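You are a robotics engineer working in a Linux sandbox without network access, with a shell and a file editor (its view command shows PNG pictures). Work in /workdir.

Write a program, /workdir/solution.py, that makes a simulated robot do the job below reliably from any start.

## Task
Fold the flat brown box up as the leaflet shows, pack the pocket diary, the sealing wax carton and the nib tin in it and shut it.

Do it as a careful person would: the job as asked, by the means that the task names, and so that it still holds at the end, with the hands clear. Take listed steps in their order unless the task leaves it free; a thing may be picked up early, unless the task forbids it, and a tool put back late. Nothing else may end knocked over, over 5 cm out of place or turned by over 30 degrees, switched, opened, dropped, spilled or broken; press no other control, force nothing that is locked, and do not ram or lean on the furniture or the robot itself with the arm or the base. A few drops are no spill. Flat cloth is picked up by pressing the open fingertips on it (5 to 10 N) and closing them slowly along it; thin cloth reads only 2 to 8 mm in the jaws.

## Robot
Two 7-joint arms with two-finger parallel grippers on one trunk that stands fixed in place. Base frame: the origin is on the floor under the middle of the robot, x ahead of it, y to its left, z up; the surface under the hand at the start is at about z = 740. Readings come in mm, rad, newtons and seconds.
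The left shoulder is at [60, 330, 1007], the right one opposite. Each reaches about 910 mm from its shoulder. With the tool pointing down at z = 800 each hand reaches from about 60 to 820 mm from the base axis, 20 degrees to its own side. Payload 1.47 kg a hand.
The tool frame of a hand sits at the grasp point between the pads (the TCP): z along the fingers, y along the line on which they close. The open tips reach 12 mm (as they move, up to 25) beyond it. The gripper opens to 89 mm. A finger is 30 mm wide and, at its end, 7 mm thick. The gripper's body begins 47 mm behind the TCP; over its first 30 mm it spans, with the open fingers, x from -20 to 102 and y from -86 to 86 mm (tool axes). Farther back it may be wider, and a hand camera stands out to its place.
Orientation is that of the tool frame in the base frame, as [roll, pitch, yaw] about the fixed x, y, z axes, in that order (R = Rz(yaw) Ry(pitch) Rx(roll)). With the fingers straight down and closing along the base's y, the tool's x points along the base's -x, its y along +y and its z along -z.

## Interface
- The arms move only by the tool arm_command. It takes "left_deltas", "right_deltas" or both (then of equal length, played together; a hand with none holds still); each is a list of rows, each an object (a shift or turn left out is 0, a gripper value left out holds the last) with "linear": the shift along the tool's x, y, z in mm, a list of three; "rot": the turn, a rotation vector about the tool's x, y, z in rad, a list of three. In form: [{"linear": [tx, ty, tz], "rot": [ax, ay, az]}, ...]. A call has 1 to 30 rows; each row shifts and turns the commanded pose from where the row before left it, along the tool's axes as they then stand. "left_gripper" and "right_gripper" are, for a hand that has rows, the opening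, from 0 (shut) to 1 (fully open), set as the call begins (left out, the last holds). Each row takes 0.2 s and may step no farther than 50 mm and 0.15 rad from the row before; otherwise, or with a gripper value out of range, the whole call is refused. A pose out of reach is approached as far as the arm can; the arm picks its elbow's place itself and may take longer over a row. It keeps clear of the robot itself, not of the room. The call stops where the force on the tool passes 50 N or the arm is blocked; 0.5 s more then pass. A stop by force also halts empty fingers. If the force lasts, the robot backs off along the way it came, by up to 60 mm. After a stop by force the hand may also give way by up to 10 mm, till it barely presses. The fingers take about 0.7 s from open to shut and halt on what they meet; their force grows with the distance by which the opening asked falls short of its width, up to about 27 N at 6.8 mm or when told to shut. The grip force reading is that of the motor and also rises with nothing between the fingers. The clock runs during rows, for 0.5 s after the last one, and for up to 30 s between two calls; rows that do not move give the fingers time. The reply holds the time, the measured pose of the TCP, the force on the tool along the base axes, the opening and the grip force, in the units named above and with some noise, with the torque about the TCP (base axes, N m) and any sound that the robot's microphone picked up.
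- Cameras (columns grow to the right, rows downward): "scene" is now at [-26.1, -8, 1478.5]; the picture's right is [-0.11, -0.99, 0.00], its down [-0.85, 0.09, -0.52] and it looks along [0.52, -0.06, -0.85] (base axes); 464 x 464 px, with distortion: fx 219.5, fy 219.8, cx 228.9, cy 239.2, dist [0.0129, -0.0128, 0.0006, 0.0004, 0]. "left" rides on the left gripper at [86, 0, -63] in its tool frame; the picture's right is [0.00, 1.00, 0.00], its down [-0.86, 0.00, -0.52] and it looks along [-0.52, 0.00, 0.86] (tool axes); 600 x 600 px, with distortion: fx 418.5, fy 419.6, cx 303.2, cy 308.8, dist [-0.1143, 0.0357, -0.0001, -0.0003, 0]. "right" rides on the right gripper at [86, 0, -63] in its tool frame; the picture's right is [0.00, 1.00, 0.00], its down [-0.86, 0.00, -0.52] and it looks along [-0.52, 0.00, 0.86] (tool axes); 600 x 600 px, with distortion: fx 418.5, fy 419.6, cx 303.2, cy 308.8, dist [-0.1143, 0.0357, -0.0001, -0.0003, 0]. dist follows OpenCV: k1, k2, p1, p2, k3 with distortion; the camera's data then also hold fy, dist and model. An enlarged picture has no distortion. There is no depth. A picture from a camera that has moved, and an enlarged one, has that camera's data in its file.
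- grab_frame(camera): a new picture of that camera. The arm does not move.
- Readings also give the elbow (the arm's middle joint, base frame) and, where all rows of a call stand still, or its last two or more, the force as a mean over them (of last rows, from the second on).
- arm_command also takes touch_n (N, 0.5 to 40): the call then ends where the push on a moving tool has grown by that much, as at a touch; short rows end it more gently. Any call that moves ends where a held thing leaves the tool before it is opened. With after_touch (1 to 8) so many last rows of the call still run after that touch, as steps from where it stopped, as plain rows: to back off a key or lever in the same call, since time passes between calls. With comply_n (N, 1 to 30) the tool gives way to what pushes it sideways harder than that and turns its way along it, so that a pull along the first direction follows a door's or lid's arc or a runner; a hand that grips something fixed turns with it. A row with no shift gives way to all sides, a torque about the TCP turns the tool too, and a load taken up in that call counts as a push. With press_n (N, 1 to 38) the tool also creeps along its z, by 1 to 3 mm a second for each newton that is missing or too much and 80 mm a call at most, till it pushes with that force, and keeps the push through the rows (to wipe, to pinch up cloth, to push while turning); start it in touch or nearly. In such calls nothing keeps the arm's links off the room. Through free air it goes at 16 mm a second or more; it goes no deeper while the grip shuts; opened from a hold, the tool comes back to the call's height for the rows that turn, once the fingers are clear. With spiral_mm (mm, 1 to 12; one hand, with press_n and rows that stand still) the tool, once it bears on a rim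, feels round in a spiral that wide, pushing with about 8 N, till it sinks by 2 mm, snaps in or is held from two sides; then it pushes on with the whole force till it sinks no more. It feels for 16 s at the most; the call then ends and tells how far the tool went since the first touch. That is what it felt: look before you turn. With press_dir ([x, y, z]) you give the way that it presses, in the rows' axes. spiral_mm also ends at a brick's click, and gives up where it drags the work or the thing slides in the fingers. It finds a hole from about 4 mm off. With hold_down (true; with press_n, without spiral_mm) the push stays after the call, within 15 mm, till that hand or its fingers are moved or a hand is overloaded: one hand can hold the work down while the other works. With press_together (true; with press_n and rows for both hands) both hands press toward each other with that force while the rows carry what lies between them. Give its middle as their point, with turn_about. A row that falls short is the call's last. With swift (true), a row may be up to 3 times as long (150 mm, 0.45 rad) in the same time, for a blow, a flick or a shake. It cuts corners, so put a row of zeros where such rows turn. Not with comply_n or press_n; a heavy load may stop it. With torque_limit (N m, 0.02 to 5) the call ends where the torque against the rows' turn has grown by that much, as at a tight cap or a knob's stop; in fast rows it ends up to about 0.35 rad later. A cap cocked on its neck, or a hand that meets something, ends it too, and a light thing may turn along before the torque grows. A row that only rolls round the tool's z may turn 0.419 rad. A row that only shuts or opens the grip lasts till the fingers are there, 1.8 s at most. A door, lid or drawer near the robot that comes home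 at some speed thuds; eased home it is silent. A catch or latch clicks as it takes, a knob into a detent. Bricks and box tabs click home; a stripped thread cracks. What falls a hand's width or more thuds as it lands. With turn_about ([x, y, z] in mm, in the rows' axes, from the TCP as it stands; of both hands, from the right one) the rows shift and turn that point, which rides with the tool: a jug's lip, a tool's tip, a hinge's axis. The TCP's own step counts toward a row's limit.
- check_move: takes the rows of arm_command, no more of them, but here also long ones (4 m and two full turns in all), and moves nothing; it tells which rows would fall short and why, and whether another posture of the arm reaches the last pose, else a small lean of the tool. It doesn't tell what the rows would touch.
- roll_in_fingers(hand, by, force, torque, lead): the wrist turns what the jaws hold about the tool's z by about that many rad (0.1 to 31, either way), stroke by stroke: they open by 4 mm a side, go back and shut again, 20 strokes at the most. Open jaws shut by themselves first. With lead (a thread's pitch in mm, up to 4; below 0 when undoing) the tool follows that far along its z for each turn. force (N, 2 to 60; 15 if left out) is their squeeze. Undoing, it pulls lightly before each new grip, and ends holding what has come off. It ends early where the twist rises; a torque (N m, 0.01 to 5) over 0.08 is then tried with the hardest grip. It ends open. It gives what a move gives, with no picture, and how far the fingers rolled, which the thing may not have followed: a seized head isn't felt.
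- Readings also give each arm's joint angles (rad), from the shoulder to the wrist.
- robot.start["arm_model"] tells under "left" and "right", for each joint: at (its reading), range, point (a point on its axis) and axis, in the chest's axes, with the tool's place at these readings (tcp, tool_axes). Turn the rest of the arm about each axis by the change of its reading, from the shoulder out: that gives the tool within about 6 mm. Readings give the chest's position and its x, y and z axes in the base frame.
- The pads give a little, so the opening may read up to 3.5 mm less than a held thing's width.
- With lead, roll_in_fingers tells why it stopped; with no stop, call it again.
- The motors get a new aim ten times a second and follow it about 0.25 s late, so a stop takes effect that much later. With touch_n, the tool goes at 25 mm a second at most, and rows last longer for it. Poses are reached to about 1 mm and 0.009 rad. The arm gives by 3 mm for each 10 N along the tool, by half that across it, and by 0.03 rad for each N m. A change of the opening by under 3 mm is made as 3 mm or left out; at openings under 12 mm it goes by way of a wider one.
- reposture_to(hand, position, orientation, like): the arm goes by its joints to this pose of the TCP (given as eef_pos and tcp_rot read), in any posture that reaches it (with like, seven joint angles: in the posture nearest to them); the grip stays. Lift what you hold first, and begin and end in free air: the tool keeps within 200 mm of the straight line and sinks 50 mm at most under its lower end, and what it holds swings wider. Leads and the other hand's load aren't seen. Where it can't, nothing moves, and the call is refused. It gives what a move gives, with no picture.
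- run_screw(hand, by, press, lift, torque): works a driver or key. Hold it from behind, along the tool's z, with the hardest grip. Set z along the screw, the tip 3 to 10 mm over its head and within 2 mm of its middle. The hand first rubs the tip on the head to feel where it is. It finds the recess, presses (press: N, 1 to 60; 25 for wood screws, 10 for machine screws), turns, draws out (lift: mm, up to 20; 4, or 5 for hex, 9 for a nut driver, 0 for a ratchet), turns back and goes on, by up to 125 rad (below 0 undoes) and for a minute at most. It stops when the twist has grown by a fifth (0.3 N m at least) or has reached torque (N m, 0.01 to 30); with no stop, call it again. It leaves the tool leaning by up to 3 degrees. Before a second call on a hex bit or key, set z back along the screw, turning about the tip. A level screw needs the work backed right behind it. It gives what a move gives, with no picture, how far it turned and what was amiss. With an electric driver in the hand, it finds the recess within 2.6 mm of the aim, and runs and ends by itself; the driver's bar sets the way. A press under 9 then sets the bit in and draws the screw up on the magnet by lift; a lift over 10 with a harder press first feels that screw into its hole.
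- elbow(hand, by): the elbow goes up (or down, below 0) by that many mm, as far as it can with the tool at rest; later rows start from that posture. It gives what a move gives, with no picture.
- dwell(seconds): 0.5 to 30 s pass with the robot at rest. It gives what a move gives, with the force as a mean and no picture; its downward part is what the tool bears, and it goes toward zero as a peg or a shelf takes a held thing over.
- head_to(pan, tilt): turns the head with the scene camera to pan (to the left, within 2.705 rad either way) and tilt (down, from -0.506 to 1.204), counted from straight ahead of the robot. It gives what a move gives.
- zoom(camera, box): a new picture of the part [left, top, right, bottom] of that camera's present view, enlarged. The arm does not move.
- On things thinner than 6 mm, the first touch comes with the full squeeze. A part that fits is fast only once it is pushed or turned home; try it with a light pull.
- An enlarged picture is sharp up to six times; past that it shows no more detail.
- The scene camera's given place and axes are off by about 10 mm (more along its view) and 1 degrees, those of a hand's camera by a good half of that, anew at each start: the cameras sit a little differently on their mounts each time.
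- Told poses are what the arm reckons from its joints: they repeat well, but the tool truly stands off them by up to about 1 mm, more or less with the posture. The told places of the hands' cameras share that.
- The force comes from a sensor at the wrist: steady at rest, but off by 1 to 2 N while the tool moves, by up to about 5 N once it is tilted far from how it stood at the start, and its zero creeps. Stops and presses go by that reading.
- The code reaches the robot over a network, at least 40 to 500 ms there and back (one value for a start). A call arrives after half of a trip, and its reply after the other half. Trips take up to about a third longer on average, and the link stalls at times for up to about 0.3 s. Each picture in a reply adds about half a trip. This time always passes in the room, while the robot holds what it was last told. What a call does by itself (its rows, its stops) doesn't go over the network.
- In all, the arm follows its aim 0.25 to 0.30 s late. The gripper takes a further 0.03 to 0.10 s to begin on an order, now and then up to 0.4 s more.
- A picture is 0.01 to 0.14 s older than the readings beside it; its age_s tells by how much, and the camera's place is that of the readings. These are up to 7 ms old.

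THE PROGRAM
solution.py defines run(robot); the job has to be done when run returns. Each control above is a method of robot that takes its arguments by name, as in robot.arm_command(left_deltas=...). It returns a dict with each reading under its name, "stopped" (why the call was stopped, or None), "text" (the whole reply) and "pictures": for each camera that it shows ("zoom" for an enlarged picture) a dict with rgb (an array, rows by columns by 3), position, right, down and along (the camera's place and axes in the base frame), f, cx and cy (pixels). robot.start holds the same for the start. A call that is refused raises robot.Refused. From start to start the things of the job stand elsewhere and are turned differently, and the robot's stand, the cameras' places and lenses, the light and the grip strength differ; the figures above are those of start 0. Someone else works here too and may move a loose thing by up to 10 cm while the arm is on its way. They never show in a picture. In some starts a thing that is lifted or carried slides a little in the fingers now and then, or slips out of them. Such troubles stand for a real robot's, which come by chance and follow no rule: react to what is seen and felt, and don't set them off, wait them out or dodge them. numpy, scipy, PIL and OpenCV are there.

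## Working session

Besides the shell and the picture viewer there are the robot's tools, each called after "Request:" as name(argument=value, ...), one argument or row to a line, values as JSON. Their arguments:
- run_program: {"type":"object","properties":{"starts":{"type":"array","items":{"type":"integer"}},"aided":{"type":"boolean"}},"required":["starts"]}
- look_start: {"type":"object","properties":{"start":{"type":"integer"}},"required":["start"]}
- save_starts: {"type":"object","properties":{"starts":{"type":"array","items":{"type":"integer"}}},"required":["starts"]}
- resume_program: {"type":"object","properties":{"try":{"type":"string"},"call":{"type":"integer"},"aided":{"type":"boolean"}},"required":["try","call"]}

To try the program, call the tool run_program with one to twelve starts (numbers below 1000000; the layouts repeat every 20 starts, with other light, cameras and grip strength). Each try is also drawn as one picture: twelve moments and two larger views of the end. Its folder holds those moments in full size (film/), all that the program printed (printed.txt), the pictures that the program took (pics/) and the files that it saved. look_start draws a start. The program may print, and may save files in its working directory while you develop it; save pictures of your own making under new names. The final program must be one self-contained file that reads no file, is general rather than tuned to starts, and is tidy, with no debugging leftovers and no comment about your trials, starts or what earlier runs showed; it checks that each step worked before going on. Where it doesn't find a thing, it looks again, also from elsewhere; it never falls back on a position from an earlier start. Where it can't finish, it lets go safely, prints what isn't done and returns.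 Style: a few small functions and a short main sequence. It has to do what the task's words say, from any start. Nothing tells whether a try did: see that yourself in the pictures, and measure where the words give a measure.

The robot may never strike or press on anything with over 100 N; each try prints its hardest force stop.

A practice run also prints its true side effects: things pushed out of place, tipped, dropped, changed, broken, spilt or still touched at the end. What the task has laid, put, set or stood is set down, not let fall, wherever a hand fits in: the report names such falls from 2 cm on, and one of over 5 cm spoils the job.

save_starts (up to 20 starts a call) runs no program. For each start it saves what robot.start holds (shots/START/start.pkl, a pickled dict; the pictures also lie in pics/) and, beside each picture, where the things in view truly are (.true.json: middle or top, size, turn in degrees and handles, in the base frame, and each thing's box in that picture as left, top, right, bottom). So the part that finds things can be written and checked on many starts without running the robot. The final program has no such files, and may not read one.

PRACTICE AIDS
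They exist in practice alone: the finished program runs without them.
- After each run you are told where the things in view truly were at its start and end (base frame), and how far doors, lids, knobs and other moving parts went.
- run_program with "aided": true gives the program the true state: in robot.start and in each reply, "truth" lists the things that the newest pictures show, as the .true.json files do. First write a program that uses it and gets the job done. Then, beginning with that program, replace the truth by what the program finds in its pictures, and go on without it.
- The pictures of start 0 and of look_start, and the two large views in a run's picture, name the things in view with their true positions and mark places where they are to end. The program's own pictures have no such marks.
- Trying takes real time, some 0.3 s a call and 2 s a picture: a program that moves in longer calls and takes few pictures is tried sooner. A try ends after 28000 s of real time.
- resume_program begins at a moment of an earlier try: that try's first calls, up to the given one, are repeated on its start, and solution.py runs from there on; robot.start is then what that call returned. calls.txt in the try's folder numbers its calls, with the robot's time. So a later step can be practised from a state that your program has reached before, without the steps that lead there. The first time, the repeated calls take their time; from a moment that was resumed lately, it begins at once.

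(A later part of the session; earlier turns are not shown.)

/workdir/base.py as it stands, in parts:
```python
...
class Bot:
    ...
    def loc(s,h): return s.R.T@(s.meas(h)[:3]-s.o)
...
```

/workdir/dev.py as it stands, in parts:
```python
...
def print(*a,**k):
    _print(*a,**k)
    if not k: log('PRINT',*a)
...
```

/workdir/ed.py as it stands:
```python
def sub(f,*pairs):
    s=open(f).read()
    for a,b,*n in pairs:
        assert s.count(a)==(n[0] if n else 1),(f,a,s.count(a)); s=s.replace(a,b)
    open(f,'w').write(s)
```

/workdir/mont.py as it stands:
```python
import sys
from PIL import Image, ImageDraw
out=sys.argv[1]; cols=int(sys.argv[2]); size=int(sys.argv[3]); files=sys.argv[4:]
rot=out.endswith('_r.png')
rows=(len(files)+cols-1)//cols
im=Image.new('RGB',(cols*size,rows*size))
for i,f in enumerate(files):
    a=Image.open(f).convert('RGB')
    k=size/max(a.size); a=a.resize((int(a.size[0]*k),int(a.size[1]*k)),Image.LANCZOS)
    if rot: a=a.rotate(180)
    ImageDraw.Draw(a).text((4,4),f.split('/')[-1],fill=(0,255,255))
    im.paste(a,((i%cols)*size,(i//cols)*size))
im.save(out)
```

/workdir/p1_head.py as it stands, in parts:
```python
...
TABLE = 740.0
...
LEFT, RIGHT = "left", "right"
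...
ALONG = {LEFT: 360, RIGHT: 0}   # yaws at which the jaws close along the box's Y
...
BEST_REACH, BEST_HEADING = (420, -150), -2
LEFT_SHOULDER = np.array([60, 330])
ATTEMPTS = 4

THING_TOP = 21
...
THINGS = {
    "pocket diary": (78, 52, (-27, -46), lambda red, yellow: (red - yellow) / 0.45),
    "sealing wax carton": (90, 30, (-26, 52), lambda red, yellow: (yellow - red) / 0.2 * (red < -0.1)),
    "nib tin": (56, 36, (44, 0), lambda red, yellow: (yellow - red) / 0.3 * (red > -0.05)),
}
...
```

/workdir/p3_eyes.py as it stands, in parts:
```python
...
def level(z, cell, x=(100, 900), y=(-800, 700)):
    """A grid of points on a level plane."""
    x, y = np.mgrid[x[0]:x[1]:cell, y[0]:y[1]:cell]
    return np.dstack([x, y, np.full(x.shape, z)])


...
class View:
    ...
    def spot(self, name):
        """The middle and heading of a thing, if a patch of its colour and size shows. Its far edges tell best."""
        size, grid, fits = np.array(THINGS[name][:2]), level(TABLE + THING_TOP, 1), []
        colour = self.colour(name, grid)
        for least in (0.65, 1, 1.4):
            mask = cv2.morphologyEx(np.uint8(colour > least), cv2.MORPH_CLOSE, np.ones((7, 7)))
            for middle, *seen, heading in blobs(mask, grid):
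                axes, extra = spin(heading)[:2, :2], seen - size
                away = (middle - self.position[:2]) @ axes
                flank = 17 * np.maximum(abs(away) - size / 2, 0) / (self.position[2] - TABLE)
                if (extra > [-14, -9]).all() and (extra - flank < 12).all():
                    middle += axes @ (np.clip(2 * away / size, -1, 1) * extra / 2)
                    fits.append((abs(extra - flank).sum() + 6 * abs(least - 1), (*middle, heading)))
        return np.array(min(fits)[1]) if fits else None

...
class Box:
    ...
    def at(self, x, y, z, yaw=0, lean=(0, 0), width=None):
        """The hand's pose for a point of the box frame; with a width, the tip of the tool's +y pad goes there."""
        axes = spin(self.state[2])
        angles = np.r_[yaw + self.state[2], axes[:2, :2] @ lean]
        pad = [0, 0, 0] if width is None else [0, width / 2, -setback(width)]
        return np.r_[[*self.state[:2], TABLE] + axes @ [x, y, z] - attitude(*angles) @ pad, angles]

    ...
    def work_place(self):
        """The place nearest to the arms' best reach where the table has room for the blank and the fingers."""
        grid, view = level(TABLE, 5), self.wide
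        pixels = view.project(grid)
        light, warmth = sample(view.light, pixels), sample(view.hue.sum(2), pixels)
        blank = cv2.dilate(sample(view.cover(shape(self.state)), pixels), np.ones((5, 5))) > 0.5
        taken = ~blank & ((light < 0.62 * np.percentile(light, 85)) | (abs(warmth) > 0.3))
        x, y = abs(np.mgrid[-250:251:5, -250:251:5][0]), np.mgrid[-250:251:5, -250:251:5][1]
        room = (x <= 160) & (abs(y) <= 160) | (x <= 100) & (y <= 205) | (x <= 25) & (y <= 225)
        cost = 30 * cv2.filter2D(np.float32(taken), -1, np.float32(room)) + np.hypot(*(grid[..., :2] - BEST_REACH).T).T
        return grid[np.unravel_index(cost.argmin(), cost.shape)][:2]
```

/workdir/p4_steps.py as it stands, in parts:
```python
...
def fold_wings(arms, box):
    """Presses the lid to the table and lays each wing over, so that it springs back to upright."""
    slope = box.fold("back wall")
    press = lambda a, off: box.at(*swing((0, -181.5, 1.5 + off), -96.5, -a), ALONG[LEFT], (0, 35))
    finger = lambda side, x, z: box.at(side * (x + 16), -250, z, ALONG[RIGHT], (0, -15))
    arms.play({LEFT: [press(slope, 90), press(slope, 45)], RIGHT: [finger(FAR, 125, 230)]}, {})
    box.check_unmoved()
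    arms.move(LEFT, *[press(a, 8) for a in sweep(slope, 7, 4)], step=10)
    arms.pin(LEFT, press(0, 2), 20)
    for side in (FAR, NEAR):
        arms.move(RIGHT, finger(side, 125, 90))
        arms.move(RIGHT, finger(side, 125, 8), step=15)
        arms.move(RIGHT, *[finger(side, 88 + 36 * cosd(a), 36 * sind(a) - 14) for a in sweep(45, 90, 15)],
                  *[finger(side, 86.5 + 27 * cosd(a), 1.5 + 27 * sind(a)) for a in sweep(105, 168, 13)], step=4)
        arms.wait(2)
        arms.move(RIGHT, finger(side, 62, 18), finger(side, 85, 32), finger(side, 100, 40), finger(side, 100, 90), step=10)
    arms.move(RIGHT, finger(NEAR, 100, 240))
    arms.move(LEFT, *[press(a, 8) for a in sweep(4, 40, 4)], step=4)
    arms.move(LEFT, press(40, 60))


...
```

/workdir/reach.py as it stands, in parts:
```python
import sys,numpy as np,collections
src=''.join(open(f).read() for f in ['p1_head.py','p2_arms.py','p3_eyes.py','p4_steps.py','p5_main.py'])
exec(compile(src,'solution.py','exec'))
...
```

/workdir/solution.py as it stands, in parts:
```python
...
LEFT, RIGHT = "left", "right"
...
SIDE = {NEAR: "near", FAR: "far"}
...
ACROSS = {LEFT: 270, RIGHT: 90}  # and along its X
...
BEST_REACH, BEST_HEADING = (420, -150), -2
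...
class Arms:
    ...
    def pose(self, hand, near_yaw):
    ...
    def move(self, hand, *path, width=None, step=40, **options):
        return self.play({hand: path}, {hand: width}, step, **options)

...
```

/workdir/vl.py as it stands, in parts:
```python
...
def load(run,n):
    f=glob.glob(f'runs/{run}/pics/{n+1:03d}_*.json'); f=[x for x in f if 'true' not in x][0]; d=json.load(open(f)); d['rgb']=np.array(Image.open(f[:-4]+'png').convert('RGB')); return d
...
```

```bash
cd /workdir && cat runs/054_start81/log.txt | cut -c1-190 | awk 'NR<175' | grep -v "park:\|repose" | head -150
```

```text
LOCATE c6 t14 [ 472.1 -175.8    6.3] err[17.1 -6.8  0.3]
CALIBRATE c9 t14 [ 450.9 -172.9    6.4] err[-4.1 -3.9  0.4]
HOME [ 420. -150.   -2.]
STEP 0 survey() c9
  slide_blank:546 L[ -0.2 139.7  78.3]F[-0.1 -0.3  0.2]w0.0 R[  -0.1 -230.3   72.7]F[ 0.2  0.2 -0.5]w0.0
  check c13 t19 [ 450.9 -172.9    6.4] err[-4.1 -3.9  0.4]
  slide_blank:548 L[ -0.5 139.9  20.3]F[ 0.1 -0.1  0.5]w0.0
  slide_blank:548 L[ -0.2 139.4   7.8]F[0.2 0.6 1.4]w0.0
  slide_blank:548 R[  -0.3 -230.1   14.9]F[ 0.2 -0.3  0.5]w0.0
  slide_blank:548 R[   0.  -231.     2.9]F[ 0.1 -0.1  0.4]w0.0
  slide_blank:555 L[  1.7 137.4   7. ]F[ 1.3 -2.3  6.8]w0.0 ERR[ 1.6 -2.6  3.4  0.2 -0.2  0.1] R[   6.3 -231.4    2.5]F[ 6.6 -2.9 13.7]w0.0 ERR[ 6.2 -1.6  6.6  0.1 -0.5  0.2]
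  slide_blank:556 L[ -0.6 140.5  26.2]F[-0.2  0.1 -0.4]w0.0 R[  -0.3 -229.3   20.1]F[-0.1 -0.  -0.1]w0.0
LOOK c24 t42 [ 425.7 -154.     0.3] err[-5.3 -3.   0.3] |
  survey:963 R[ -0.2  19.9 289.4]F[ 0.2 -0.1  0. ]w0.0
  survey:963 R[   0.4 -200.3  289. ]F[-0.2 -0.1 -0.5]w0.0
  survey:963 L[ 58.9 150.6 130.4]F[ 0.1 -0.  -0.1]w0.0
  check c38 t66 [ 425.7 -154.     0.3] err[-5.3 -3.   0.3]
CALIBRATE c41 t66 [ 431.4 -152.5    0.3] err[ 0.4 -1.5  0.3]
LOOK c46 t74 [ 431.3 -152.5    0.4] err[ 0.3 -1.5  0.4] |
STEP 1 crease_side(-1,) c46
  crease_side:564 L[-102.3  -20.3   73.2]F[ 0.3 -0.1  0.1]w0.0 R[115.9 -21.1  68. ]F[ 0.5  0.3 -0.1]w60.2
  check c50 t80 [ 431.3 -152.5    0.4] err[ 0.3 -1.5  0.4]
  hold_down:533 L[-102.   -20.5   15. ]F[ 0.2 -0.   0.5]w0.0
  hold_down:533 L[-102.2  -20.1    4.3]F[-0.  -0.2  0.8]w0.0
  hold_down:533 L[-101.8  -21.8    3.2]F[-1.5  8.1 19.9]w0.0
  check c56 t87 [ 431.3 -152.5    0.4] err[ 0.3 -0.5  0.4]
  crease_side:566 R[115.2 -21.   10.5]F[ 0.3 -0.2  0. ]w60.2
  crease_side:566 R[115.4 -21.2  -0.5]F[ 0.2 -0.3  0.4]w60.2
  crease_side:570 R[102.6 -21.   -1.1]F[7.  0.3 0. ]w61.1
  crease_side:574 R[102.4 -21.2  -0.9]F[ 6.2 -0.2  0.2]w61.1 ERR[ 3.4 -1.2  1.2 -0.1 -0.3  0.1]
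  crease_side:575 R[ 30.2 -19.9 163.2]F[7.4 0.5 3.3]w61.4 ERR[ 4.2  0.2  1.4 -0.1 -0.7 -0. ]
  crease_side:577 R[ 94.6 -20.5  56.4]F[6.6 0.6 2. ]w61.4 ERR[ 3.1 -0.5  1.5 -0.1 -0.5  0.1]
  crease_side:578 R[116.2 -19.9  54.5]F[-0.  -0.5  0.7]w60.2
  crease_side:579 R[126.  -20.5  84.5]F[ 0.5 -0.6  0.5]w60.2
  crease_side:580 L[-101.4  -20.    12.4]F[-0.  -0.1  0. ]w0.0
  crease_side:580 L[-100.9  -20.3   51.6]F[ 0.6 -0.5  0.9]w0.0
LOOK c72 t120 [ 430.9 -152.     0.7] err[ 0.9 -2.   0.7] Sn=16 |
STEP 2 crease_side(1,) c72
  crease_side:564 L[-115.6  -19.8   67.3]F[ 0.1 -0.3  0.1]w60.2 R[103.  -19.1  72.6]F[0.1 0.3 0.5]w0.0
  check c76 t126 [ 430.9 -152.     0.7] err[ 0.9 -2.   0.7]
  hold_down:533 R[102.7 -18.7  15. ]F[0.5 0.2 0.3]w0.0
  hold_down:533 R[103.6 -19.    3.9]F[ 0.1 -0.4  1. ]w0.0
  hold_down:533 R[104.3 -18.7   3.1]F[-5.1 -3.8 19.8]w0.0
  check c82 t134 [ 430.9 -152.     0.7] err[-0.1 -2.  -0.3]
  crease_side:566 L[-116.   -19.6    9.2]F[-0.1 -0.7 -0.2]w60.2
  crease_side:566 L[-116.5  -20.2   -0.5]F[-0.1  0.2  0.7]w60.2
  crease_side:570 L[-99.1 -20.4  -1. ]F[-6.5 -0.6  2.4]w61.1 ERR[-3.8 -0.4  1.2 -0.4  0.4  0. ]
  crease_side:574 L[-98.4 -20.3  -1.3]F[-7.8  1.8  5. ]w62.1 ERR[-4.3 -0.3  0.9 -0.5  0.5  0. ]
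  crease_side:575 L[-13.7 -19.2 153.3]F[-4.6  1.4  1.5]w60.8
  crease_side:577 L[-83.3 -19.3  52.7]F[-2.6  0.1  1. ]w60.5
  crease_side:578 L[-106.6  -19.1   53. ]F[ 0.3 -0.2  0.1]w60.2
  crease_side:579 L[-115.8  -18.1   82.5]F[-0.1 -0.1  0.1]w60.2
  crease_side:580 R[103.8 -19.6  12.3]F[0.8 0.3 0. ]w0.0
  crease_side:580 R[103.8 -19.2  51.5]F[0.  0.1 0. ]w0.0
LOOK c98 t168 [ 431.5 -152.6    1.6] err[ 0.5 -1.6  0.6] Sf=16/16 |
STEP 3 fold_side(-1,) c98
  fold_side:588 L[-123.2  -20.6   69.8]F[-0.2 -0.3 -0.3]w45.1 R[ 44.  -19.6  72.4]F[0.7 0.2 0.2]w0.0
  check c102 t174 [ 431.5 -152.6    1.6] err[ 0.5 -1.6  0.6]
  hold_down:533 R[ 45.  -20.6  13.8]F[0.7 0.1 0.4]w0.0
  hold_down:533 R[ 45.  -20.8   4.5]F[ 1.3 -0.2  1.1]w0.0
  hold_down:533 R[ 45.2 -20.8   3.3]F[-3.  -3.4 14. ]w0.0
  hold_down:533 R[ 45.3 -20.7   3.1]F[-4.1 -5.6 22.5]w0.0
  check c109 t183 [ 431.5 -152.6    1.6] err[ 0.5 -1.6  0.6]
  fold_side:590 L[-123.2  -20.5    3.2]F[0.2 0.5 3.1]w45.1
  fold_side:591 L[-45.9 -22.   18. ]F[-10.1   3.4   8.5]w47.4 ERR[-6.9 -2.2  4.  -0.3  0.9  0. ]
  fold_side:594 L[-92.5 -19.6  79.6]F[ 0.2 -0.3 -0.6]w45.1
  fold_side:595 R[ 45.2 -20.4  13.7]F[0.6 0.2 0. ]w0.0
  fold_side:595 R[ 45.  -20.3  52.4]F[ 1.3 -0.3  0. ]w0.0
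LOOK c121 t228 [ 433.7 -152.8    2.4] err[ 0.7 -1.8  0.4] Sn=83 | Sf:16
STEP 4 fold_side(1,) c121
  fold_side:588 L[-45.7 -21.4  74. ]F[-0.5 -0.8  0. ]w0.0 R[123.6 -20.1  70.4]F[ 0.4 -0.1 -0.1]w45.1
  check c125 t234 [ 433.7 -152.8    2.4] err[ 0.7 -1.8  0.4]
  hold_down:533 L[-45.1 -20.6  15.3]F[ 0.4 -0.4 -0.2]w0.0
  hold_down:533 L[-44.4 -20.5   5.2]F[ 0.3 -0.3  0.6]w0.0
  hold_down:533 L[-44.1 -22.    4.6]F[-0.7  4.  13.4]w0.0
  hold_down:533 L[-44.1 -22.4   4.3]F[-1.7  7.5 21.9]w0.0
  check c132 t243 [ 433.7 -152.8    2.4] err[ 0.7 -0.8  0.4]
  fold_side:590 R[123.8 -19.6   2.7]F[-1.  -0.6  2.5]w45.4
  fold_side:591 R[ 45.9 -21.1  19.6]F[ 7.3 -2.8  9.4]w46.7 ERR[ 6.9 -0.9  5.6 -0.1 -1.3 -0.1]
  fold_side:594 R[ 93.1 -20.4  79.9]F[0.7 0.3 0.2]w45.1
  fold_side:595 L[-44.2 -20.2  11.3]F[ 0.4 -0.4  0.2]w0.0
  fold_side:595 L[-44.7 -20.3  51. ]F[ 0.4 -0.5 -0.1]w0.0
LOOK c143 t287 [ 432.2 -153.5    2.5] err[ 1.2 -1.5  0.5] Sf=83/82 |
STEP 5 fold_ears(1,) c143
  fold_ears:604 L[-132.4  118.3   78.6]F[-0.1 -0.1  0.6]w0.0 R[ -0.4 -56.7  71.1]F[0.2 0.2 0.4]w49.6
  check c147 t292 [ 432.2 -153.5    2.5] err[ 1.2 -1.5  0.5]
  hold_down:533 R[ -0.8 -56.7  13.8]F[0.8 0.3 0.3]w49.6
  hold_down:533 R[ -0.9 -56.5   1.5]F[ 0.1 -0.   0.9]w49.6
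  hold_down:533 R[ -0.6 -56.    0.8]F[-4.1 -0.8 13.5]w50.9
  check c153 t300 [ 432.2 -153.5    2.5] err[ 1.2 -2.5  0.5]
  fold_ears:607 L[-132.4  118.9   79.8]F[ 0.1 -0.  -0.1]w0.0
  fold_ears:608 L[-132.9  118.6    8.6]F[ 0.1 -0.   0.1]w0.0
  fold_ears:609 L[-65.   72.1   9.3]F[ 0.5  0.4 -0.3]w0.0
  fold_ears:611 L[-73.4 123.9  80. ]F[ 0.4  0.5 -0.2]w0.0
  fold_ears:607 L[132.3 119.3  79.1]F[ 0.8 -0.4  0. ]w0.0
  fold_ears:608 L[131.7 118.8   9. ]F[0.1 0.1 0. ]w0.0
  fold_ears:609 L[66.  70.4  8.7]F[-0.1  0.2  0.5]w0.0
  fold_ears:611 L[ 73.9 124.   80.1]F[ 0.2 -0.6  0.3]w0.0
  fold_ears:612 R[ -0.3 -55.9  21.8]F[ 0.3 -0.1  0. ]w49.6
  fold_ears:612 R[ -0.3 -55.9  21.8]F[ 0.3 -0.1  0. ]w49.6
  fold_ears:612 R[ -1.  -55.8  61. ]F[ 0.6 -0.1  0.1]w49.6
LOOK c173 t341 [ 433.7 -152.9    2.5] err[ 0.7 -1.9  0.5] Efn=83/90 Eff=84/90 | Sf:79
STEP 6 fold_ears(-1,) c173
  fold_ears:604 L[ 0.5 55.2 70.5]F[ 0.2 -0.3  0.2]w49.6 R[-131.5 -119.5   79.3]F[ 0.2 -0.   0.5]w0.0
  check c177 t346 [ 433.7 -152.9    2.5] err[ 0.7 -1.9  0.5]
  hold_down:533 L[ 1.9 55.5 13.3]F[ 0.6 -0.1  0.1]w49.6
  hold_down:533 L[ 1.7 55.4  1.9]F[ 0.7 -0.5  0.6]w49.6
  hold_down:533 L[ 1.8 54.5  1.3]F[-2.8  4.3 14.8]w51.5
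  check c183 t354 [ 433.7 -152.9    2.5] err[ 0.7 -1.9  0.5]
  fold_ears:607 R[-131.8 -119.4   80.4]F[0.9 0.1 0.2]w0.0
  fold_ears:608 R[-132.  -119.4    9.6]F[ 0.6 -0.1  0.3]w0.0
  fold_ears:609 R[-64.2 -73.2  10. ]F[ 0.8 -0.7  0.8]w0.0
  fold_ears:611 R[ -73.7 -124.    80.8]F[ 0.3 -0.2  0.5]w0.0
  fold_ears:607 R[ 132.3 -120.4   79.9]F[ 0.1 -0.1  0.1]w0.0
  fold_ears:608 R[ 131.7 -119.9    9.4]F[ 0.2  0.2 -0.4]w0.0
  fold_ears:609 R[ 66.4 -71.1   9.7]F[ 0.3 -0.1  1. ]w0.0
  fold_ears:611 R[  74.4 -124.5   80.7]F[0.9 0.4 0.2]w0.0
  fold_ears:612 L[ 1.7 54.2 22.3]F[ 0.5 -0.  -0.3]w49.6
  fold_ears:612 L[ 1.7 54.2 22.3]F[ 0.5 -0.  -0.3]w49.6
  fold_ears:612 L[ 1.4 54.  61.2]F[ 0.5 -0.  -0.3]w49.6
LOOK c201 t393 [ 434.2 -153.4    2.6] err[ 1.2 -1.4  0.6] Ebn=88/85 Ebf=90/90 | Sf:79 Efn:90 Eff:90
STEP 7 crease_front() c201
  crease_front:645 L[  0.2 109.2  72.4]F[ 0.5 -0.2  0.3]w0.0 R[ 91.8 -34.1  91.9]F[-0.2  0.2  0. ]w49.6
  check c205 t400 [ 434.2 -153.4    2.6] err[ 1.2 -1.4  0.6]
  hold_down:533 L[ -0.3 109.4  13.4]F[0.6 0.2 0.1]w0.0
  hold_down:533 L[  0.7 109.3   4.8]F[ 0.1 -0.4  1.3]w0.0
  hold_down:533 L[  0.7 108.8   3.4]F[-3.3  5.8 21.1]w0.0
  check c211 t407 [ 434.2 -153.4    2.6] err[ 0.2 -1.4  0.6]
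  take_side:623 R[ 91.2 -33.1  21.7]F[ 0.2 -0.7  0. ]w49.6
  take_side:624 R[ 90.8 -33.1  22. ]F[-0.3  2.2  0.5]w3.2
  check c216 t413 [ 434.2 -153.4    2.6] err[ 0.2 -0.4  0.6]
  crease_front:648 R[ 91.1  23.7 112.4]F[-0.1  0.2 -3.2]w3.2
  crease_front:650 R[ 91.4 -23.2  58.1]F[-0.6 -0.4 -0.8]w3.2
  crease_front:651 L[  0.2 109.8  13.9]F[ 0.7 -0.3  0. ]w0.0
  crease_front:651 L[ -0.1 109.9  53.3]F[-0.  -0.8  0.6]w0.0
  crease_front:652 R[ 91.2 -34.2  22.9]F[0.1 0.5 1.5]w2.9
  leave_side:629 R[ 91.4 -34.2  22.2]F[ 0.3 -0.4  0.1]w44.8
  leave_side:630 R[ 90.8 -34.7  92.1]F[ 0.2  0.1 -0.2]w44.8
LOOK c229 t440 [ 435.3 -155.4    2.7] err[ 1.3 -1.4  0.7] F=18/19 | Sf:83 Efn:89 Eff:89 Ebn:85 Ebf:90
STEP 8 roll_front() c229
  roll_front:667 R[ 91.5 -33.5  92.2]F[-0.1 -0.1 -0.3]w49.9
  check c233 t446 [ 435.3 -155.4    2.7] err[ 1.3 -1.4  0.7]
  take_side:623 R[ 91.3 -33.2  21.9]F[-0.2  0.   0.3]w49.9
  take_side:624 R[ 91.2 -33.2  22.1]F[ 0.3 -0.2  0. ]w2.9
```

```bash
cd /workdir && head -4 runs/054_start81/log.txt | cut -c1-200; sed -n '/STEP 9/,/STEP 13/p' runs/054_start81/log.txt | cut -c1-170 | grep -v "check\|take_side\|leave_side"; ls runs/054_start81 runs/054_start81/film; ls runs/054_start81/pics | wc -l; ls runs/054_start81/pics | head -12
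```

```text
  repose right [0.098, 0.063, 0.271, 1.943, -0.019, 1.138, -2.766] -> [-1.093, 0.515, 1.562, 1.66, -0.515, 1.489, 0.517] None
  repose left [1.497, -0.569, -1.122, 2.176, -0.536, 1.278, -2.527] -> [-0.422, 0.56, 1.288, 1.475, -0.539, 1.506, 0.857] None
  park:199 R[ 560.2 -259.9  290.2]F[-0.2  0.1 -0.2]w89.0 L[540.4  59.9 279.9]F[-0.1  0.5  0.1]w89.0
  park:201 R[ 560.1 -259.9  290.1]F[ 0.   0.1 -0.4]w0.0 L[540.4  59.9 279.8]F[-0.2  0.5 -0.1]w0.0
STEP 9 crease_back() c279
  crease_back:698 L[-92.3  20.5  97.2]F[ 0.6 -0.1  0.6]w40.0 R[  11.4 -108.9   82.4]F[ 0.2 -0.5  0. ]w0.0
  hold_down:533 R[  12.1 -109.2   25.2]F[-0.  -0.3  0.1]w0.0
  hold_down:533 R[  12.2 -108.9   11.5]F[-0.2 -0.3  0.2]w0.0
  hold_down:533 R[  12.3 -108.6   10.9]F[-6.1 -2.5 20. ]w0.0
  crease_back:701 L[-92.  -55.3 114.1]F[ 2.5  2.9 -1.7]w3.2 ERR[-0.8  4.2 -0.5 -0.2 -0.1 -0.6]
  crease_back:703 L[-93.   -0.6  73.9]F[ 2.  -3.   0.6]w2.9
  crease_back:704 R[  11.2 -123.9   23.1]F[-0.1 -0.3  0.1]w0.0
  crease_back:704 R[   8.5 -158.6  142.3]F[-0.1  0.  -0.4]w0.0
  crease_back:705 L[-93.2  21.6  27.4]F[0.1 0.6 1.4]w2.9
  park:199 R[   8.5 -158.6  142.4]F[-0.3 -0.4 -0.2]w0.0 L[-93.   21.9 141.9]F[ 0.6 -0.5  0.6]w44.8
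  park:201 R[ 118.8 -110.4  291. ]F[ 0.1 -0.5  0.6]w0.0 L[113.6 212.8 281.1]F[-0.  -0.5  0. ]w0.0
LOOK c307 t575 [ 435.6 -155.1    3. ] err[ 0.6 -1.1 -0. ] B=20/21 | F:89 T:92 I:87 Sf:90 Eff:90 Ebf:89
STEP 10 raise_back() c307
  face_lid:717 L[-93.2   0.8  93.6]F[0.7 0.1 0.3]w40.0
  face_lid:719 R[  -0.4 -368.5  100. ]F[-0.4 -0.5  0.3]w70.1
  raise_back:726 R[  -0.8 -315.9   80.4]F[ 0.2 -0.7 -0.1]w70.1
  raise_back:727 R[  -0.8 -315.6   80.6]F[ 0.2 -0.5  0.1]w2.9
  raise_back:728 R[ -0.4 -91.8 235.4]F[ 0.1 -0.5  3.6]w3.2
  raise_back:730 R[  -0.3 -265.2  162.4]F[-0.6 -1.1  0. ]w2.9
  raise_back:731 R[  -0.4 -264.4  162.8]F[-0.2 -0.1 -0.2]w69.4
  raise_back:732 R[  -0.  -310.4  279.6]F[ 0.2 -0.  -0.2]w69.4
  park:199 R[  -0.  -310.6  279.7]F[-0.1 -0.4 -0.1]w69.4 L[-92.8   1.2 139.5]F[ 0.2 -0.   0.5]w44.8
  park:201 R[ 118.8 -111.6  289. ]F[-0.2 -0.2  0.7]w0.0 L[115.3 209.6 279.6]F[-0.1 -0.1  0.4]w0.0
LOOK c331 t626 [ 435.2 -154.9    3.2] err[ 1.2 -1.9  0.2] B=34/35 L=0/-0 | F:89 T:92 I:87 Sf:90 Eff:90 Ebf:89
STEP 11 crease_lid() c331
  face_lid:717 L[-92.5  -0.1  94.5]F[-0.4 -0.2  0.5]w40.0
  face_lid:719 R[   0.3 -336.3  165.1]F[-0.4 -0.3  0.4]w70.1
  crease_lid:752 R[ 107.3 -336.6  164.5]F[ 0.   0.1 -0.6]w60.2
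  twist:738 R[ 106.8 -254.2  109.8]F[-0.5 -0.1  0. ]w60.2
  twist:739 R[ 106.7 -254.1  110. ]F[-0.5  0.3  0.1]w2.9
  twist:740 R[  91.5 -243.7  125.7]F[ 0.7 -0.8  0.9]w3.2
  twist:742 R[ 102.4 -246.7  120.9]F[-0.2 -0.2  0.5]w2.9
  twist:743 R[ 102.5 -246.7  120.9]F[-0.3 -0.3 -0.1]w28.2
  crease_lid:754 R[ 102.6 -328.2  177.1]F[-0.1 -0.3  0. ]w28.2
  crease_lid:752 R[-105.2 -336.6  165.6]F[-0.2 -0.8  0. ]w60.2
  twist:738 R[-105.8 -255.8  110.3]F[-0.5  0.  -0.1]w60.2
  twist:739 R[-105.8 -255.9  110.6]F[-0.  -0.1  0. ]w2.9
  twist:740 R[ -90.4 -244.7  126.6]F[-0.8 -0.3 -0.3]w3.2
  twist:742 R[-100.5 -248.5  121.6]F[-0.2 -0.3  0.2]w2.9
  twist:743 R[-100.5 -248.4  121.6]F[-0.3 -0.2 -0.3]w28.2
  crease_lid:754 R[-100.6 -329.   176.8]F[ 0.1 -0.3  0. ]w28.2
  crease_lid:757 R[   1.3 -336.4  165.7]F[-0.1  0.4  0.4]w60.2
  twist:738 R[   0.3 -290.1  134.3]F[-0.2 -0.2  0.2]w60.2
  twist:739 R[   0.4 -289.8  134.6]F[-0.4  0.   0.3]w2.9
  twist:740 R[   0.9 -276.5  133.3]F[-1.3  3.2 -0.2]w2.9
  twist:742 R[   0.5 -282.5  135.7]F[-0.2  1.4 -0.4]w3.2
  twist:743 R[   0.3 -282.3  136.3]F[-0.  -0.1  0.4]w28.2
  crease_lid:759 R[   0.8 -278.   199.3]F[ 0.3 -0.3  0.6]w28.2
  crease_lid:760 R[   1.  -310.4  290.5]F[0.4 0.1 0.4]w28.2
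  park:199 R[   1.2 -310.5  290.3]F[0.2 0.4 0.3]w28.2 L[-91.1   0.3 140.7]F[-0.1 -0.1  0.5]w44.8
  park:201 R[ 118.7 -111.6  290.4]F[0.1 0.2 0.6]w0.0 L[116.5 208.7 280.8]F[ 0.2 -0.6  0.4]w0.0
  repose right [-1.07, 0.393, 1.454, 1.663, -0.393, 1.443, 0.421] -> [-1.094, 0.515, 1.564, 1.66, -0.517, 1.492, 0.515] None
LOOK c374 t712 [ 436.4 -153.6    3.5] err[ 0.4 -1.6  0.5] Fl=58/61 Wn=42 Wf=41/42 | F:89 T:92 I:87 B:34 Sf:90 Eff:90 Ebf:89
STEP 12 fold_wings() c374
  fold_wings:769 L[   0.3 -145.2   86.3]F[ 0.5 -0.5  0.3]w0.0 R[ 142.3 -249.6  229.3]F[-0.  -0.2  0.3]w0.0
  fold_wings:771 L[  -0.2 -180.8   21. ]F[ 0.2 -0.5  0.5]w0.0
  fold_wings:772 L[  -0.1 -182.1   16.7]F[ 0.8 -0.5  0.6]w0.0
  fold_wings:772 L[   0.3 -183.3    6.3]F[ 0.8 -0.4  1. ]w0.0
  fold_wings:772 L[   0.8 -184.3    4.9]F[-3.2  8.  18.2]w0.0
  fold_wings:774 R[ 142.  -248.    89.8]F[0.1 0.2 0.5]w0.0
  fold_wings:775 R[ 142.9 -249.     8.4]F[-1.1  1.   3.3]w0.0
  fold_wings:776 R[  79.  -250.    10.1]F[-0.4 -1.   7.4]w0.0 ERR[ 2.9  0.2  3.   0.3 -0.2  0.1]
  fold_wings:779 R[ 118.4 -250.3   89.5]F[0.2 0.6 0.5]w0.0
  fold_wings:774 R[-138.9 -250.3   88.4]F[0.3 0.2 0.5]w0.0
  fold_wings:775 R[-138.9 -249.7    5.9]F[ 0.3 -0.   0.9]w0.0
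  fold_wings:776 R[ -74.7 -249.8    6.8]F[-3.4  0.4  5.5]w0.0
  fold_wings:779 R[-114.1 -250.8   89.1]F[0.3 0.3 0.3]w0.0
  fold_wings:780 R[-114.3 -250.8  238.3]F[0.4 0.1 0. ]w0.0
  fold_wings:781 L[  -0.  -156.3   45.1]F[ 0.3 -0.7  0.2]w0.0
  fold_wings:782 L[  -0.6 -123.   102. ]F[ 0.3 -0.7  0.2]w0.0
  park:199 R[-114. -251.  238.]F[ 0.2 -0.   0.3]w0.0 L[  -0.4 -122.8  139.6]F[ 0.4 -0.6  0. ]w0.0
  park:201 R[ 118.2 -113.3  289.1]F[0.1 0.5 0.6]w0.0 L[116.  207.  280.2]F[-0.3 -0.9  0. ]w0.0
  repose right [-1.834, -0.288, 1.801, 1.679, 0.288, 1.398, -0.072] -> [-1.093, 0.517, 1.562, 1.658, -0.517, 1.491, 0.513] None
LOOK c401 t777 [ 435.2 -152.2    4.2] err[ 0.2 -1.2  0.2] B=26/28 L=1/-1 Wn=95/97 Wf=91/92 | F:89 T:92 Fl:61 Sf:90 Eff:90 Ebf:89
STEP 13 pack('pocket diary',) c401
runs/054_start81:
calls.txt
film
film.png
log.txt
pics
printed.txt
solution.py
states.txt

runs/054_start81/film:
00_0s.png
01_42s.png
02_80s.png
03_106s.png
04_153s.png
05_226s.png
06_327s.png
07_452s.png
08_620s.png
09_728s.png
10_854s.png
11_974s.png
392
000_left.json
000_left.png
000_right.json
000_right.png
000_scene.json
000_scene.png
007_scene.json
007_scene.png
008_zoom.json
008_zoom.png
009_right.json
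009_right.png
```

```bash
cd /workdir && grep -n "zoom" runs/054_start78/calls.txt | tail -14 | cut -c1-160; ls runs/054_start78/pics | tail -50 | grep zoom; cat vs2.py | head -40
```

```text
471:471 899.7 s zoom
476:476 905.2 s zoom
480:480 909.1 s zoom
489:489 928.3 s zoom
499:499 943.8 s zoom
500:500 944.4 s zoom
505:505 949.9 s zoom
509:509 954.6 s zoom
510:510 955.3 s zoom
517:517 964.7 s zoom
521:521 970.2 s zoom
527:527 977.2 s zoom
539:539 1006.4 s zoom
551:551 1029.9 s zoom
557_zoom.json
557_zoom.png
561_zoom.json
561_zoom.png
562_zoom.json
562_zoom.png
569_zoom.json
569_zoom.png
574_zoom.json
574_zoom.png
580_zoom.json
580_zoom.png
592_zoom.json
592_zoom.png
605_zoom.json
605_zoom.png
from vs1 import *
C=pickle.load(open('/tmp/cases.pkl','rb'))
E={};O={}
for run,f,name,p,t in C:
    if t is None: continue
    v=view(run,f)
    if v.position[2]>900:
        q=v.spot(name)
        if q is None: print('NONE',f,name); continue
        e=q-t; e[2]=(e[2]+90)%180-90; R=spin(np.degrees(np.arctan2(-v.axes[2,1],-v.axes[2,0])))[:2,:2]
        e[:2]=e[:2]@R; E.setdefault(name,[]).append(e)
        if abs(e).max()>5: print('BIG',f,name,e,p-t if p is not None else None)
    else:
        yaw=np.degrees(np.arctan2(-v.axes[2,1],-v.axes[2,0])); tip=v.position-spin(yaw)@[86,0,63+24.4]
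        o=v.overhang(name,np.r_[tip,yaw])-THINGS[name][0]/2-(t[:2]-tip[:2])@spin(yaw)[:2,0]; O.setdefault(name,[]).append(o)
        if abs(o)>7: print('OVER',f,name,o)
for n in E: e=np.array(E[n]); print(n,len(e),e.mean(0),e.std(0),abs(e).max(0),'overhang',np.sort(O[n]).round())
```

```bash
cd /workdir && python3 - <<'E'
import cv2,numpy as np,glob
fs=sorted(glob.glob('runs/054_start81/pics/*_zoom.png'))
print(len(fs))
ims=[cv2.imread(f) for f in fs]
sel=[0,3,len(fs)//2,len(fs)-22,len(fs)-16,len(fs)-1]
print([fs[i] for i in sel])
E
python3 mont.py /tmp/m.png 3 480 runs/054_start81/pics/008_zoom.png runs/054_start81/film/09_728s.png runs/054_start81/film/10_854s.png runs/054_start81/film/08_620s.png runs/054_start78/pics/557_zoom.png runs/054_start78/pics/562_zoom.png
```

```text
64
['runs/054_start81/pics/008_zoom.png', 'runs/054_start81/pics/045_zoom.png', 'runs/054_start81/pics/318_zoom.png', 'runs/054_start81/pics/419_zoom.png', 'runs/054_start81/pics/474_zoom.png', 'runs/054_start81/pics/572_zoom.png']
```

View /tmp/m.png

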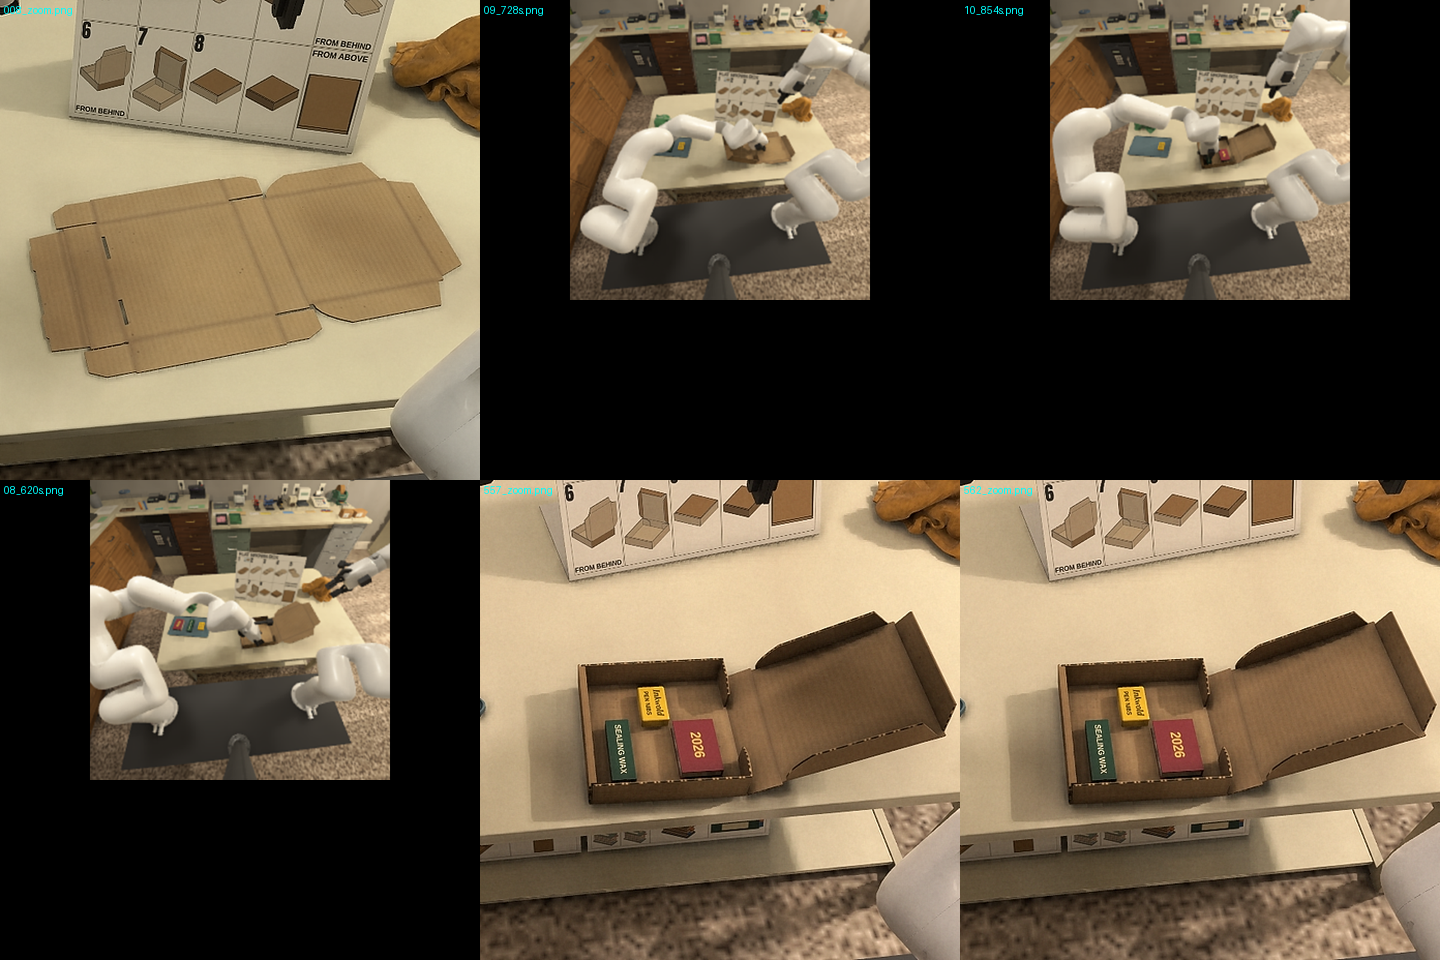

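```bash
cd /workdir && python3 - <<'E'
import cv2,numpy as np,glob,json
from base import *
E
python3 - <<'E'
import cv2,numpy as np,glob,json,os
os.chdir('/workdir')
def rect(f):
    j=json.load(open(f[:-3]+'json')); im=cv2.imread(f,0).astype(np.float32)
    x,y=np.mgrid[640:800:1.,-480:-330:1.]; P=np.dstack([x,y,740+0*x])-j['position']
    A=np.array([j['right'],j['down'],j['along']]); L=P@A.T
    px=L[...,:2]/L[...,2:]*j['f']+[j['cx'],j['cy']]
    return cv2.remap(im,px.astype(np.float32),None,cv2.INTER_LINEAR)
fs=sorted(glob.glob('runs/054_start81/pics/*_zoom.png'))
r0=rect(fs[1])
out=[]
for f in fs:
    r=rect(f); s=cv2.matchTemplate(r,r0[15:-15,15:-15],cv2.TM_CCOEFF_NORMED); _,m,_,loc=cv2.minMaxLoc(s)
    if m>0.7: out.append(f"{f[-12:-9]}:{loc[1]-15},{loc[0]-15}")
print(*out)
E
grep -n "STEP" runs/054_start81/log.txt | cut -c1-60 | tr '\n' ' '; grep zoom runs/054_start81/calls.txt | awk '{print $1}' | tr '\n' ' '; ls runs/054_start81/pics | grep zoom.png | cut -c1-3 | tr '\n' ' '
```

```text
008:0,0 013:0,0 027:0,0 045:0,0 048:0,0 054:0,0 059:0,0 066:0,0 087:0,0 091:0,0 099:0,0 118:0,0 123:0,0 131:0,0 146:0,0 150:0,0 158:0,0 171:0,0 204:0,0 209:0,0 215:0,0 235:0,0 265:0,0 318:0,0 329:0,0 334:0,0 348:0,0 352:0,0 357:0,0 374:0,0 378:0,0 383:0,0 419:0,0 423:0,0 448:4,-2 474:4,-2 479:4,-2 491:4,-2 503:4,-2 508:4,-2 520:4,-2 532:4,-2 537:4,-2 541:4,-2 547:4,-2 572:5,-2
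8:STEP 0 survey() c9 33:STEP 1 crease_side(-1,) c46 53:STEP 2 crease_side(1,) c72 73:STEP 3 fold_side(-1,) c98 90:STEP 4 fold_side(1,) c121 106:STEP 5 fold_ears(1,) c143 129:STEP 6 fold_ears(-1,) c173 150:STEP 7 crease_front() c201 170:STEP 8 roll_front() c229 210:STEP 9 crease_back() c279 230:STEP 10 raise_back() c307 248:STEP 11 crease_lid() c331 283:STEP 12 fold_wings() c374 305:STEP 13 pack('pocket diary',) c401 331:STEP 14 pack('sealing wax carton',) c431 356:STEP 15 pack('nib tin',) c459 381:STEP 16 shut_lid() c487 7 11 22 36 39 44 48 54 70 74 80 96 100 107 119 123 130 141 145 151 171 175 181 199 203 209 214 227 231 236 239 243 277 281 287 292 305 309 314 329 333 338 372 376 399 403 412 423 424 429 433 441 451 452 457 461 469 479 480 485 489 495 507 519 008 013 027 045 048 054 059 066 087 091 099 118 123 131 146 150 158 171 176 182 204 209 215 235 239 246 251 265 269 275 278 282 318 323 329 334 348 352 357 374 378 383 419 423 448 452 461 473 474 479 483 491 502 503 508 512 520 531 532 537 541 547 559 572 
```

```bash
cd /workdir && mkdir -p old/v54 && cp p?_*.py old/v54/ && python3 - <<'E'
from ed import sub
sub('p3_eyes.py',
('''        size, grid, fits = np.array(THINGS[name][:2]), level(TABLE + THING_TOP, 1), []
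''','''        size, grid, fits = np.array(THINGS[name][:2]), level(TABLE + THING_TOP, 1, *LEFT_REACH), []
'''))
sub('p1_head.py',
('''LEFT_SHOULDER = np.array([60, 330])
''','''LEFT_SHOULDER, LEFT_REACH = np.array([60, 330]), ((100, 820), (-370, 600))
'''))
sub('p4_steps.py',
('''    finger = lambda side, x, z: box.at(side * (x + 16), -250, z, ALONG[RIGHT], (0, -15))
''','''    finger = lambda side, x, z: box.at(side * (x + 16), -250, z, ALONG[RIGHT],
                                       (-side * np.interp(x, (105, 125), (0, 10)), -15))
'''))
E
./mkfinal; awk 'length>120{print FILENAME":"FNR": "length": "$0}' p?_*.py; python3 -m pyflakes solution.py 2>&1 | head; python3 reach.py "[(420,-215,-2),(465,-170,-2),(420,-150,3)]"
```

```text
1050 solution.py
p3_eyes.py:8: 121:     return {f"{SIDE[s]} {name}": (parent.format(SIDE[s]), (s * way[0], way[1]), crease, [(s * x, y) for x, y in outline])
p4_steps.py:259: 123:         arms.move(RIGHT, finger(side, 62, 18), finger(side, 85, 32), finger(side, 100, 40), finger(side, 100, 90), step=10)
p4_steps.py:324: 126:     finger = lambda middle, z: np.r_[middle - behind * out, TABLE + z, ACROSS[LEFT] + np.degrees(np.arcsin(out[1])), 28 * out]
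p4_steps.py:394: 122:     arms.move(LEFT, *[np.r_[pose[:2], height(pose), pose[3:]] for pose in np.linspace(arms.aim[LEFT], goal, 16)], step=25)
python3.13: No module named pyflakes
(420, -215, -2) 
  far  crease_back:701l=625 crease_back:703l=625 fold_wings:773l=614 fold_wings:782l=611 fold_wings:772l=609 crease_side:575l=597 crease_side:577l=591 crease_lid:752r=581 roll_front:673l=579 
  near fold_ears:604r=262 fold_ears:607r=262 fold_ears:608r=262 fold_ears:609r=268 fold_ears:611r=282 fold_wings:777r=305 fold_wings:780r=308
(465, -170, -2) 
  far  crease_back:701l=604 crease_back:703l=604 fold_wings:773l=601 fold_wings:782l=599 fold_wings:772l=596 crease_side:575l=585 crease_lid:752r=580 crease_side:577l=578 crease_lid:754r=572 
  near fold_ears:604r=310 fold_ears:607r=310 fold_ears:608r=310 fold_wings:777r=315 fold_ears:609r=316 fold_wings:780r=319 fold_wings:781r=319
(420, -150, 3) 
  far  crease_back:701l=577 crease_back:703l=577 crease_lid:752r=566 fold_wings:773l=562 fold_wings:782l=560 crease_lid:754r=559 crease_lid:753r=558 fold_wings:772l=557 face_lid:719r=552 
  near fold_ears:604r=278 fold_ears:607r=278 fold_ears:608r=278 fold_ears:609r=284 fold_wings:777r=296 fold_ears:611r=297 fold_wings:780r=299
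```

```bash
cd /workdir && python3 - <<'E'
from ed import sub
sub('p3_eyes.py',
('''    return {f"{SIDE[s]} {name}": (parent.format(SIDE[s]), (s * way[0], way[1]), crease, [(s * x, y) for x, y in outline])
            for s in SIDE}
''','''    return {f"{side} {name}": (parent.format(side), (s * way[0], way[1]), crease, [(s * x, y) for x, y in outline])
            for s, side in SIDE.items()}
'''),
('''        x, y = abs(np.mgrid[-250:251:5, -250:251:5][0]), np.mgrid[-250:251:5, -250:251:5][1]
        room = (x <= 160) & (abs(y) <= 160) | (x <= 100) & (y <= 205) | (x <= 25) & (y <= 225)
        cost = 30 * cv2.filter2D(np.float32(taken), -1, np.float32(room)) + np.hypot(*(grid[..., :2] - BEST_REACH).T).T
''','''        x, y = np.mgrid[-250:251:5, -250:251:5]
        room = (abs(x) <= 160) & (abs(y) <= 160) | (abs(x) <= 100) & (y <= 205) | (abs(x) <= 25) & (y <= 225)
        crowding = cv2.filter2D(np.float32(taken), -1, np.float32(room))
        cost = 30 * crowding + np.linalg.norm(grid[..., :2] - BEST_REACH, axis=2)
'''))
sub('p4_steps.py',
('''        arms.move(RIGHT, finger(side, 62, 18), finger(side, 85, 32), finger(side, 100, 40), finger(side, 100, 90), step=10)
''','''        arms.move(RIGHT, *[finger(side, x, z) for x, z in ((62, 18), (85, 32), (100, 40), (100, 90))], step=10)
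'''),
('''    finger = lambda middle, z: np.r_[middle - behind * out, TABLE + z, ACROSS[LEFT] + np.degrees(np.arcsin(out[1])), 28 * out]
''','''    yaw = ACROSS[LEFT] + np.degrees(np.arcsin(out[1]))
    finger = lambda middle, z: np.r_[middle - behind * out, TABLE + z, yaw, 28 * out]
'''),
('''    arms.move(LEFT, *[np.r_[pose[:2], height(pose), pose[3:]] for pose in np.linspace(arms.aim[LEFT], goal, 16)], step=25)
''','''    way = np.linspace(arms.aim[LEFT], goal, 16)
    arms.move(LEFT, *[np.r_[pose[:2], height(pose), pose[3:]] for pose in way], step=25)
'''))
E
./mkfinal; awk 'length>120{print FILENAME":"FNR": "length}' solution.py
python3 - <<'E'
import ast,re,collections
s=open('/workdir/solution.py').read(); t=ast.parse(s)
names=[n.name for n in ast.walk(t) if isinstance(n,(ast.FunctionDef,ast.ClassDef))]+[x.id for n in t.body if isinstance(n,ast.Assign) for tg in n.targets for x in ast.walk(tg) if isinstance(x,ast.Name)]+['namedtuple','product','suppress','least_squares']
print('used once:',[n for n in names if len(re.findall(r'\b'+n+r'\b',s))<2])
print(re.findall(r'(?i).*(?:truth|open\(|debug|trial|pickle).*',s))
print(sorted([(n.end_lineno-n.lineno+1,n.name) for n in ast.walk(t) if isinstance(n,ast.FunctionDef)])[-6:])
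E
md5sum solution.py; cp solution.py old/final_a.py
```

```text
1053 solution.py
used once: ['run']
[]
[(20, 'fold_wings'), (20, 'pack'), (22, 'crease_side'), (23, 'play'), (23, 'refine'), (37, 'roll_front')]
1485c8d3a73cac67ac700873251acb67  solution.py
```

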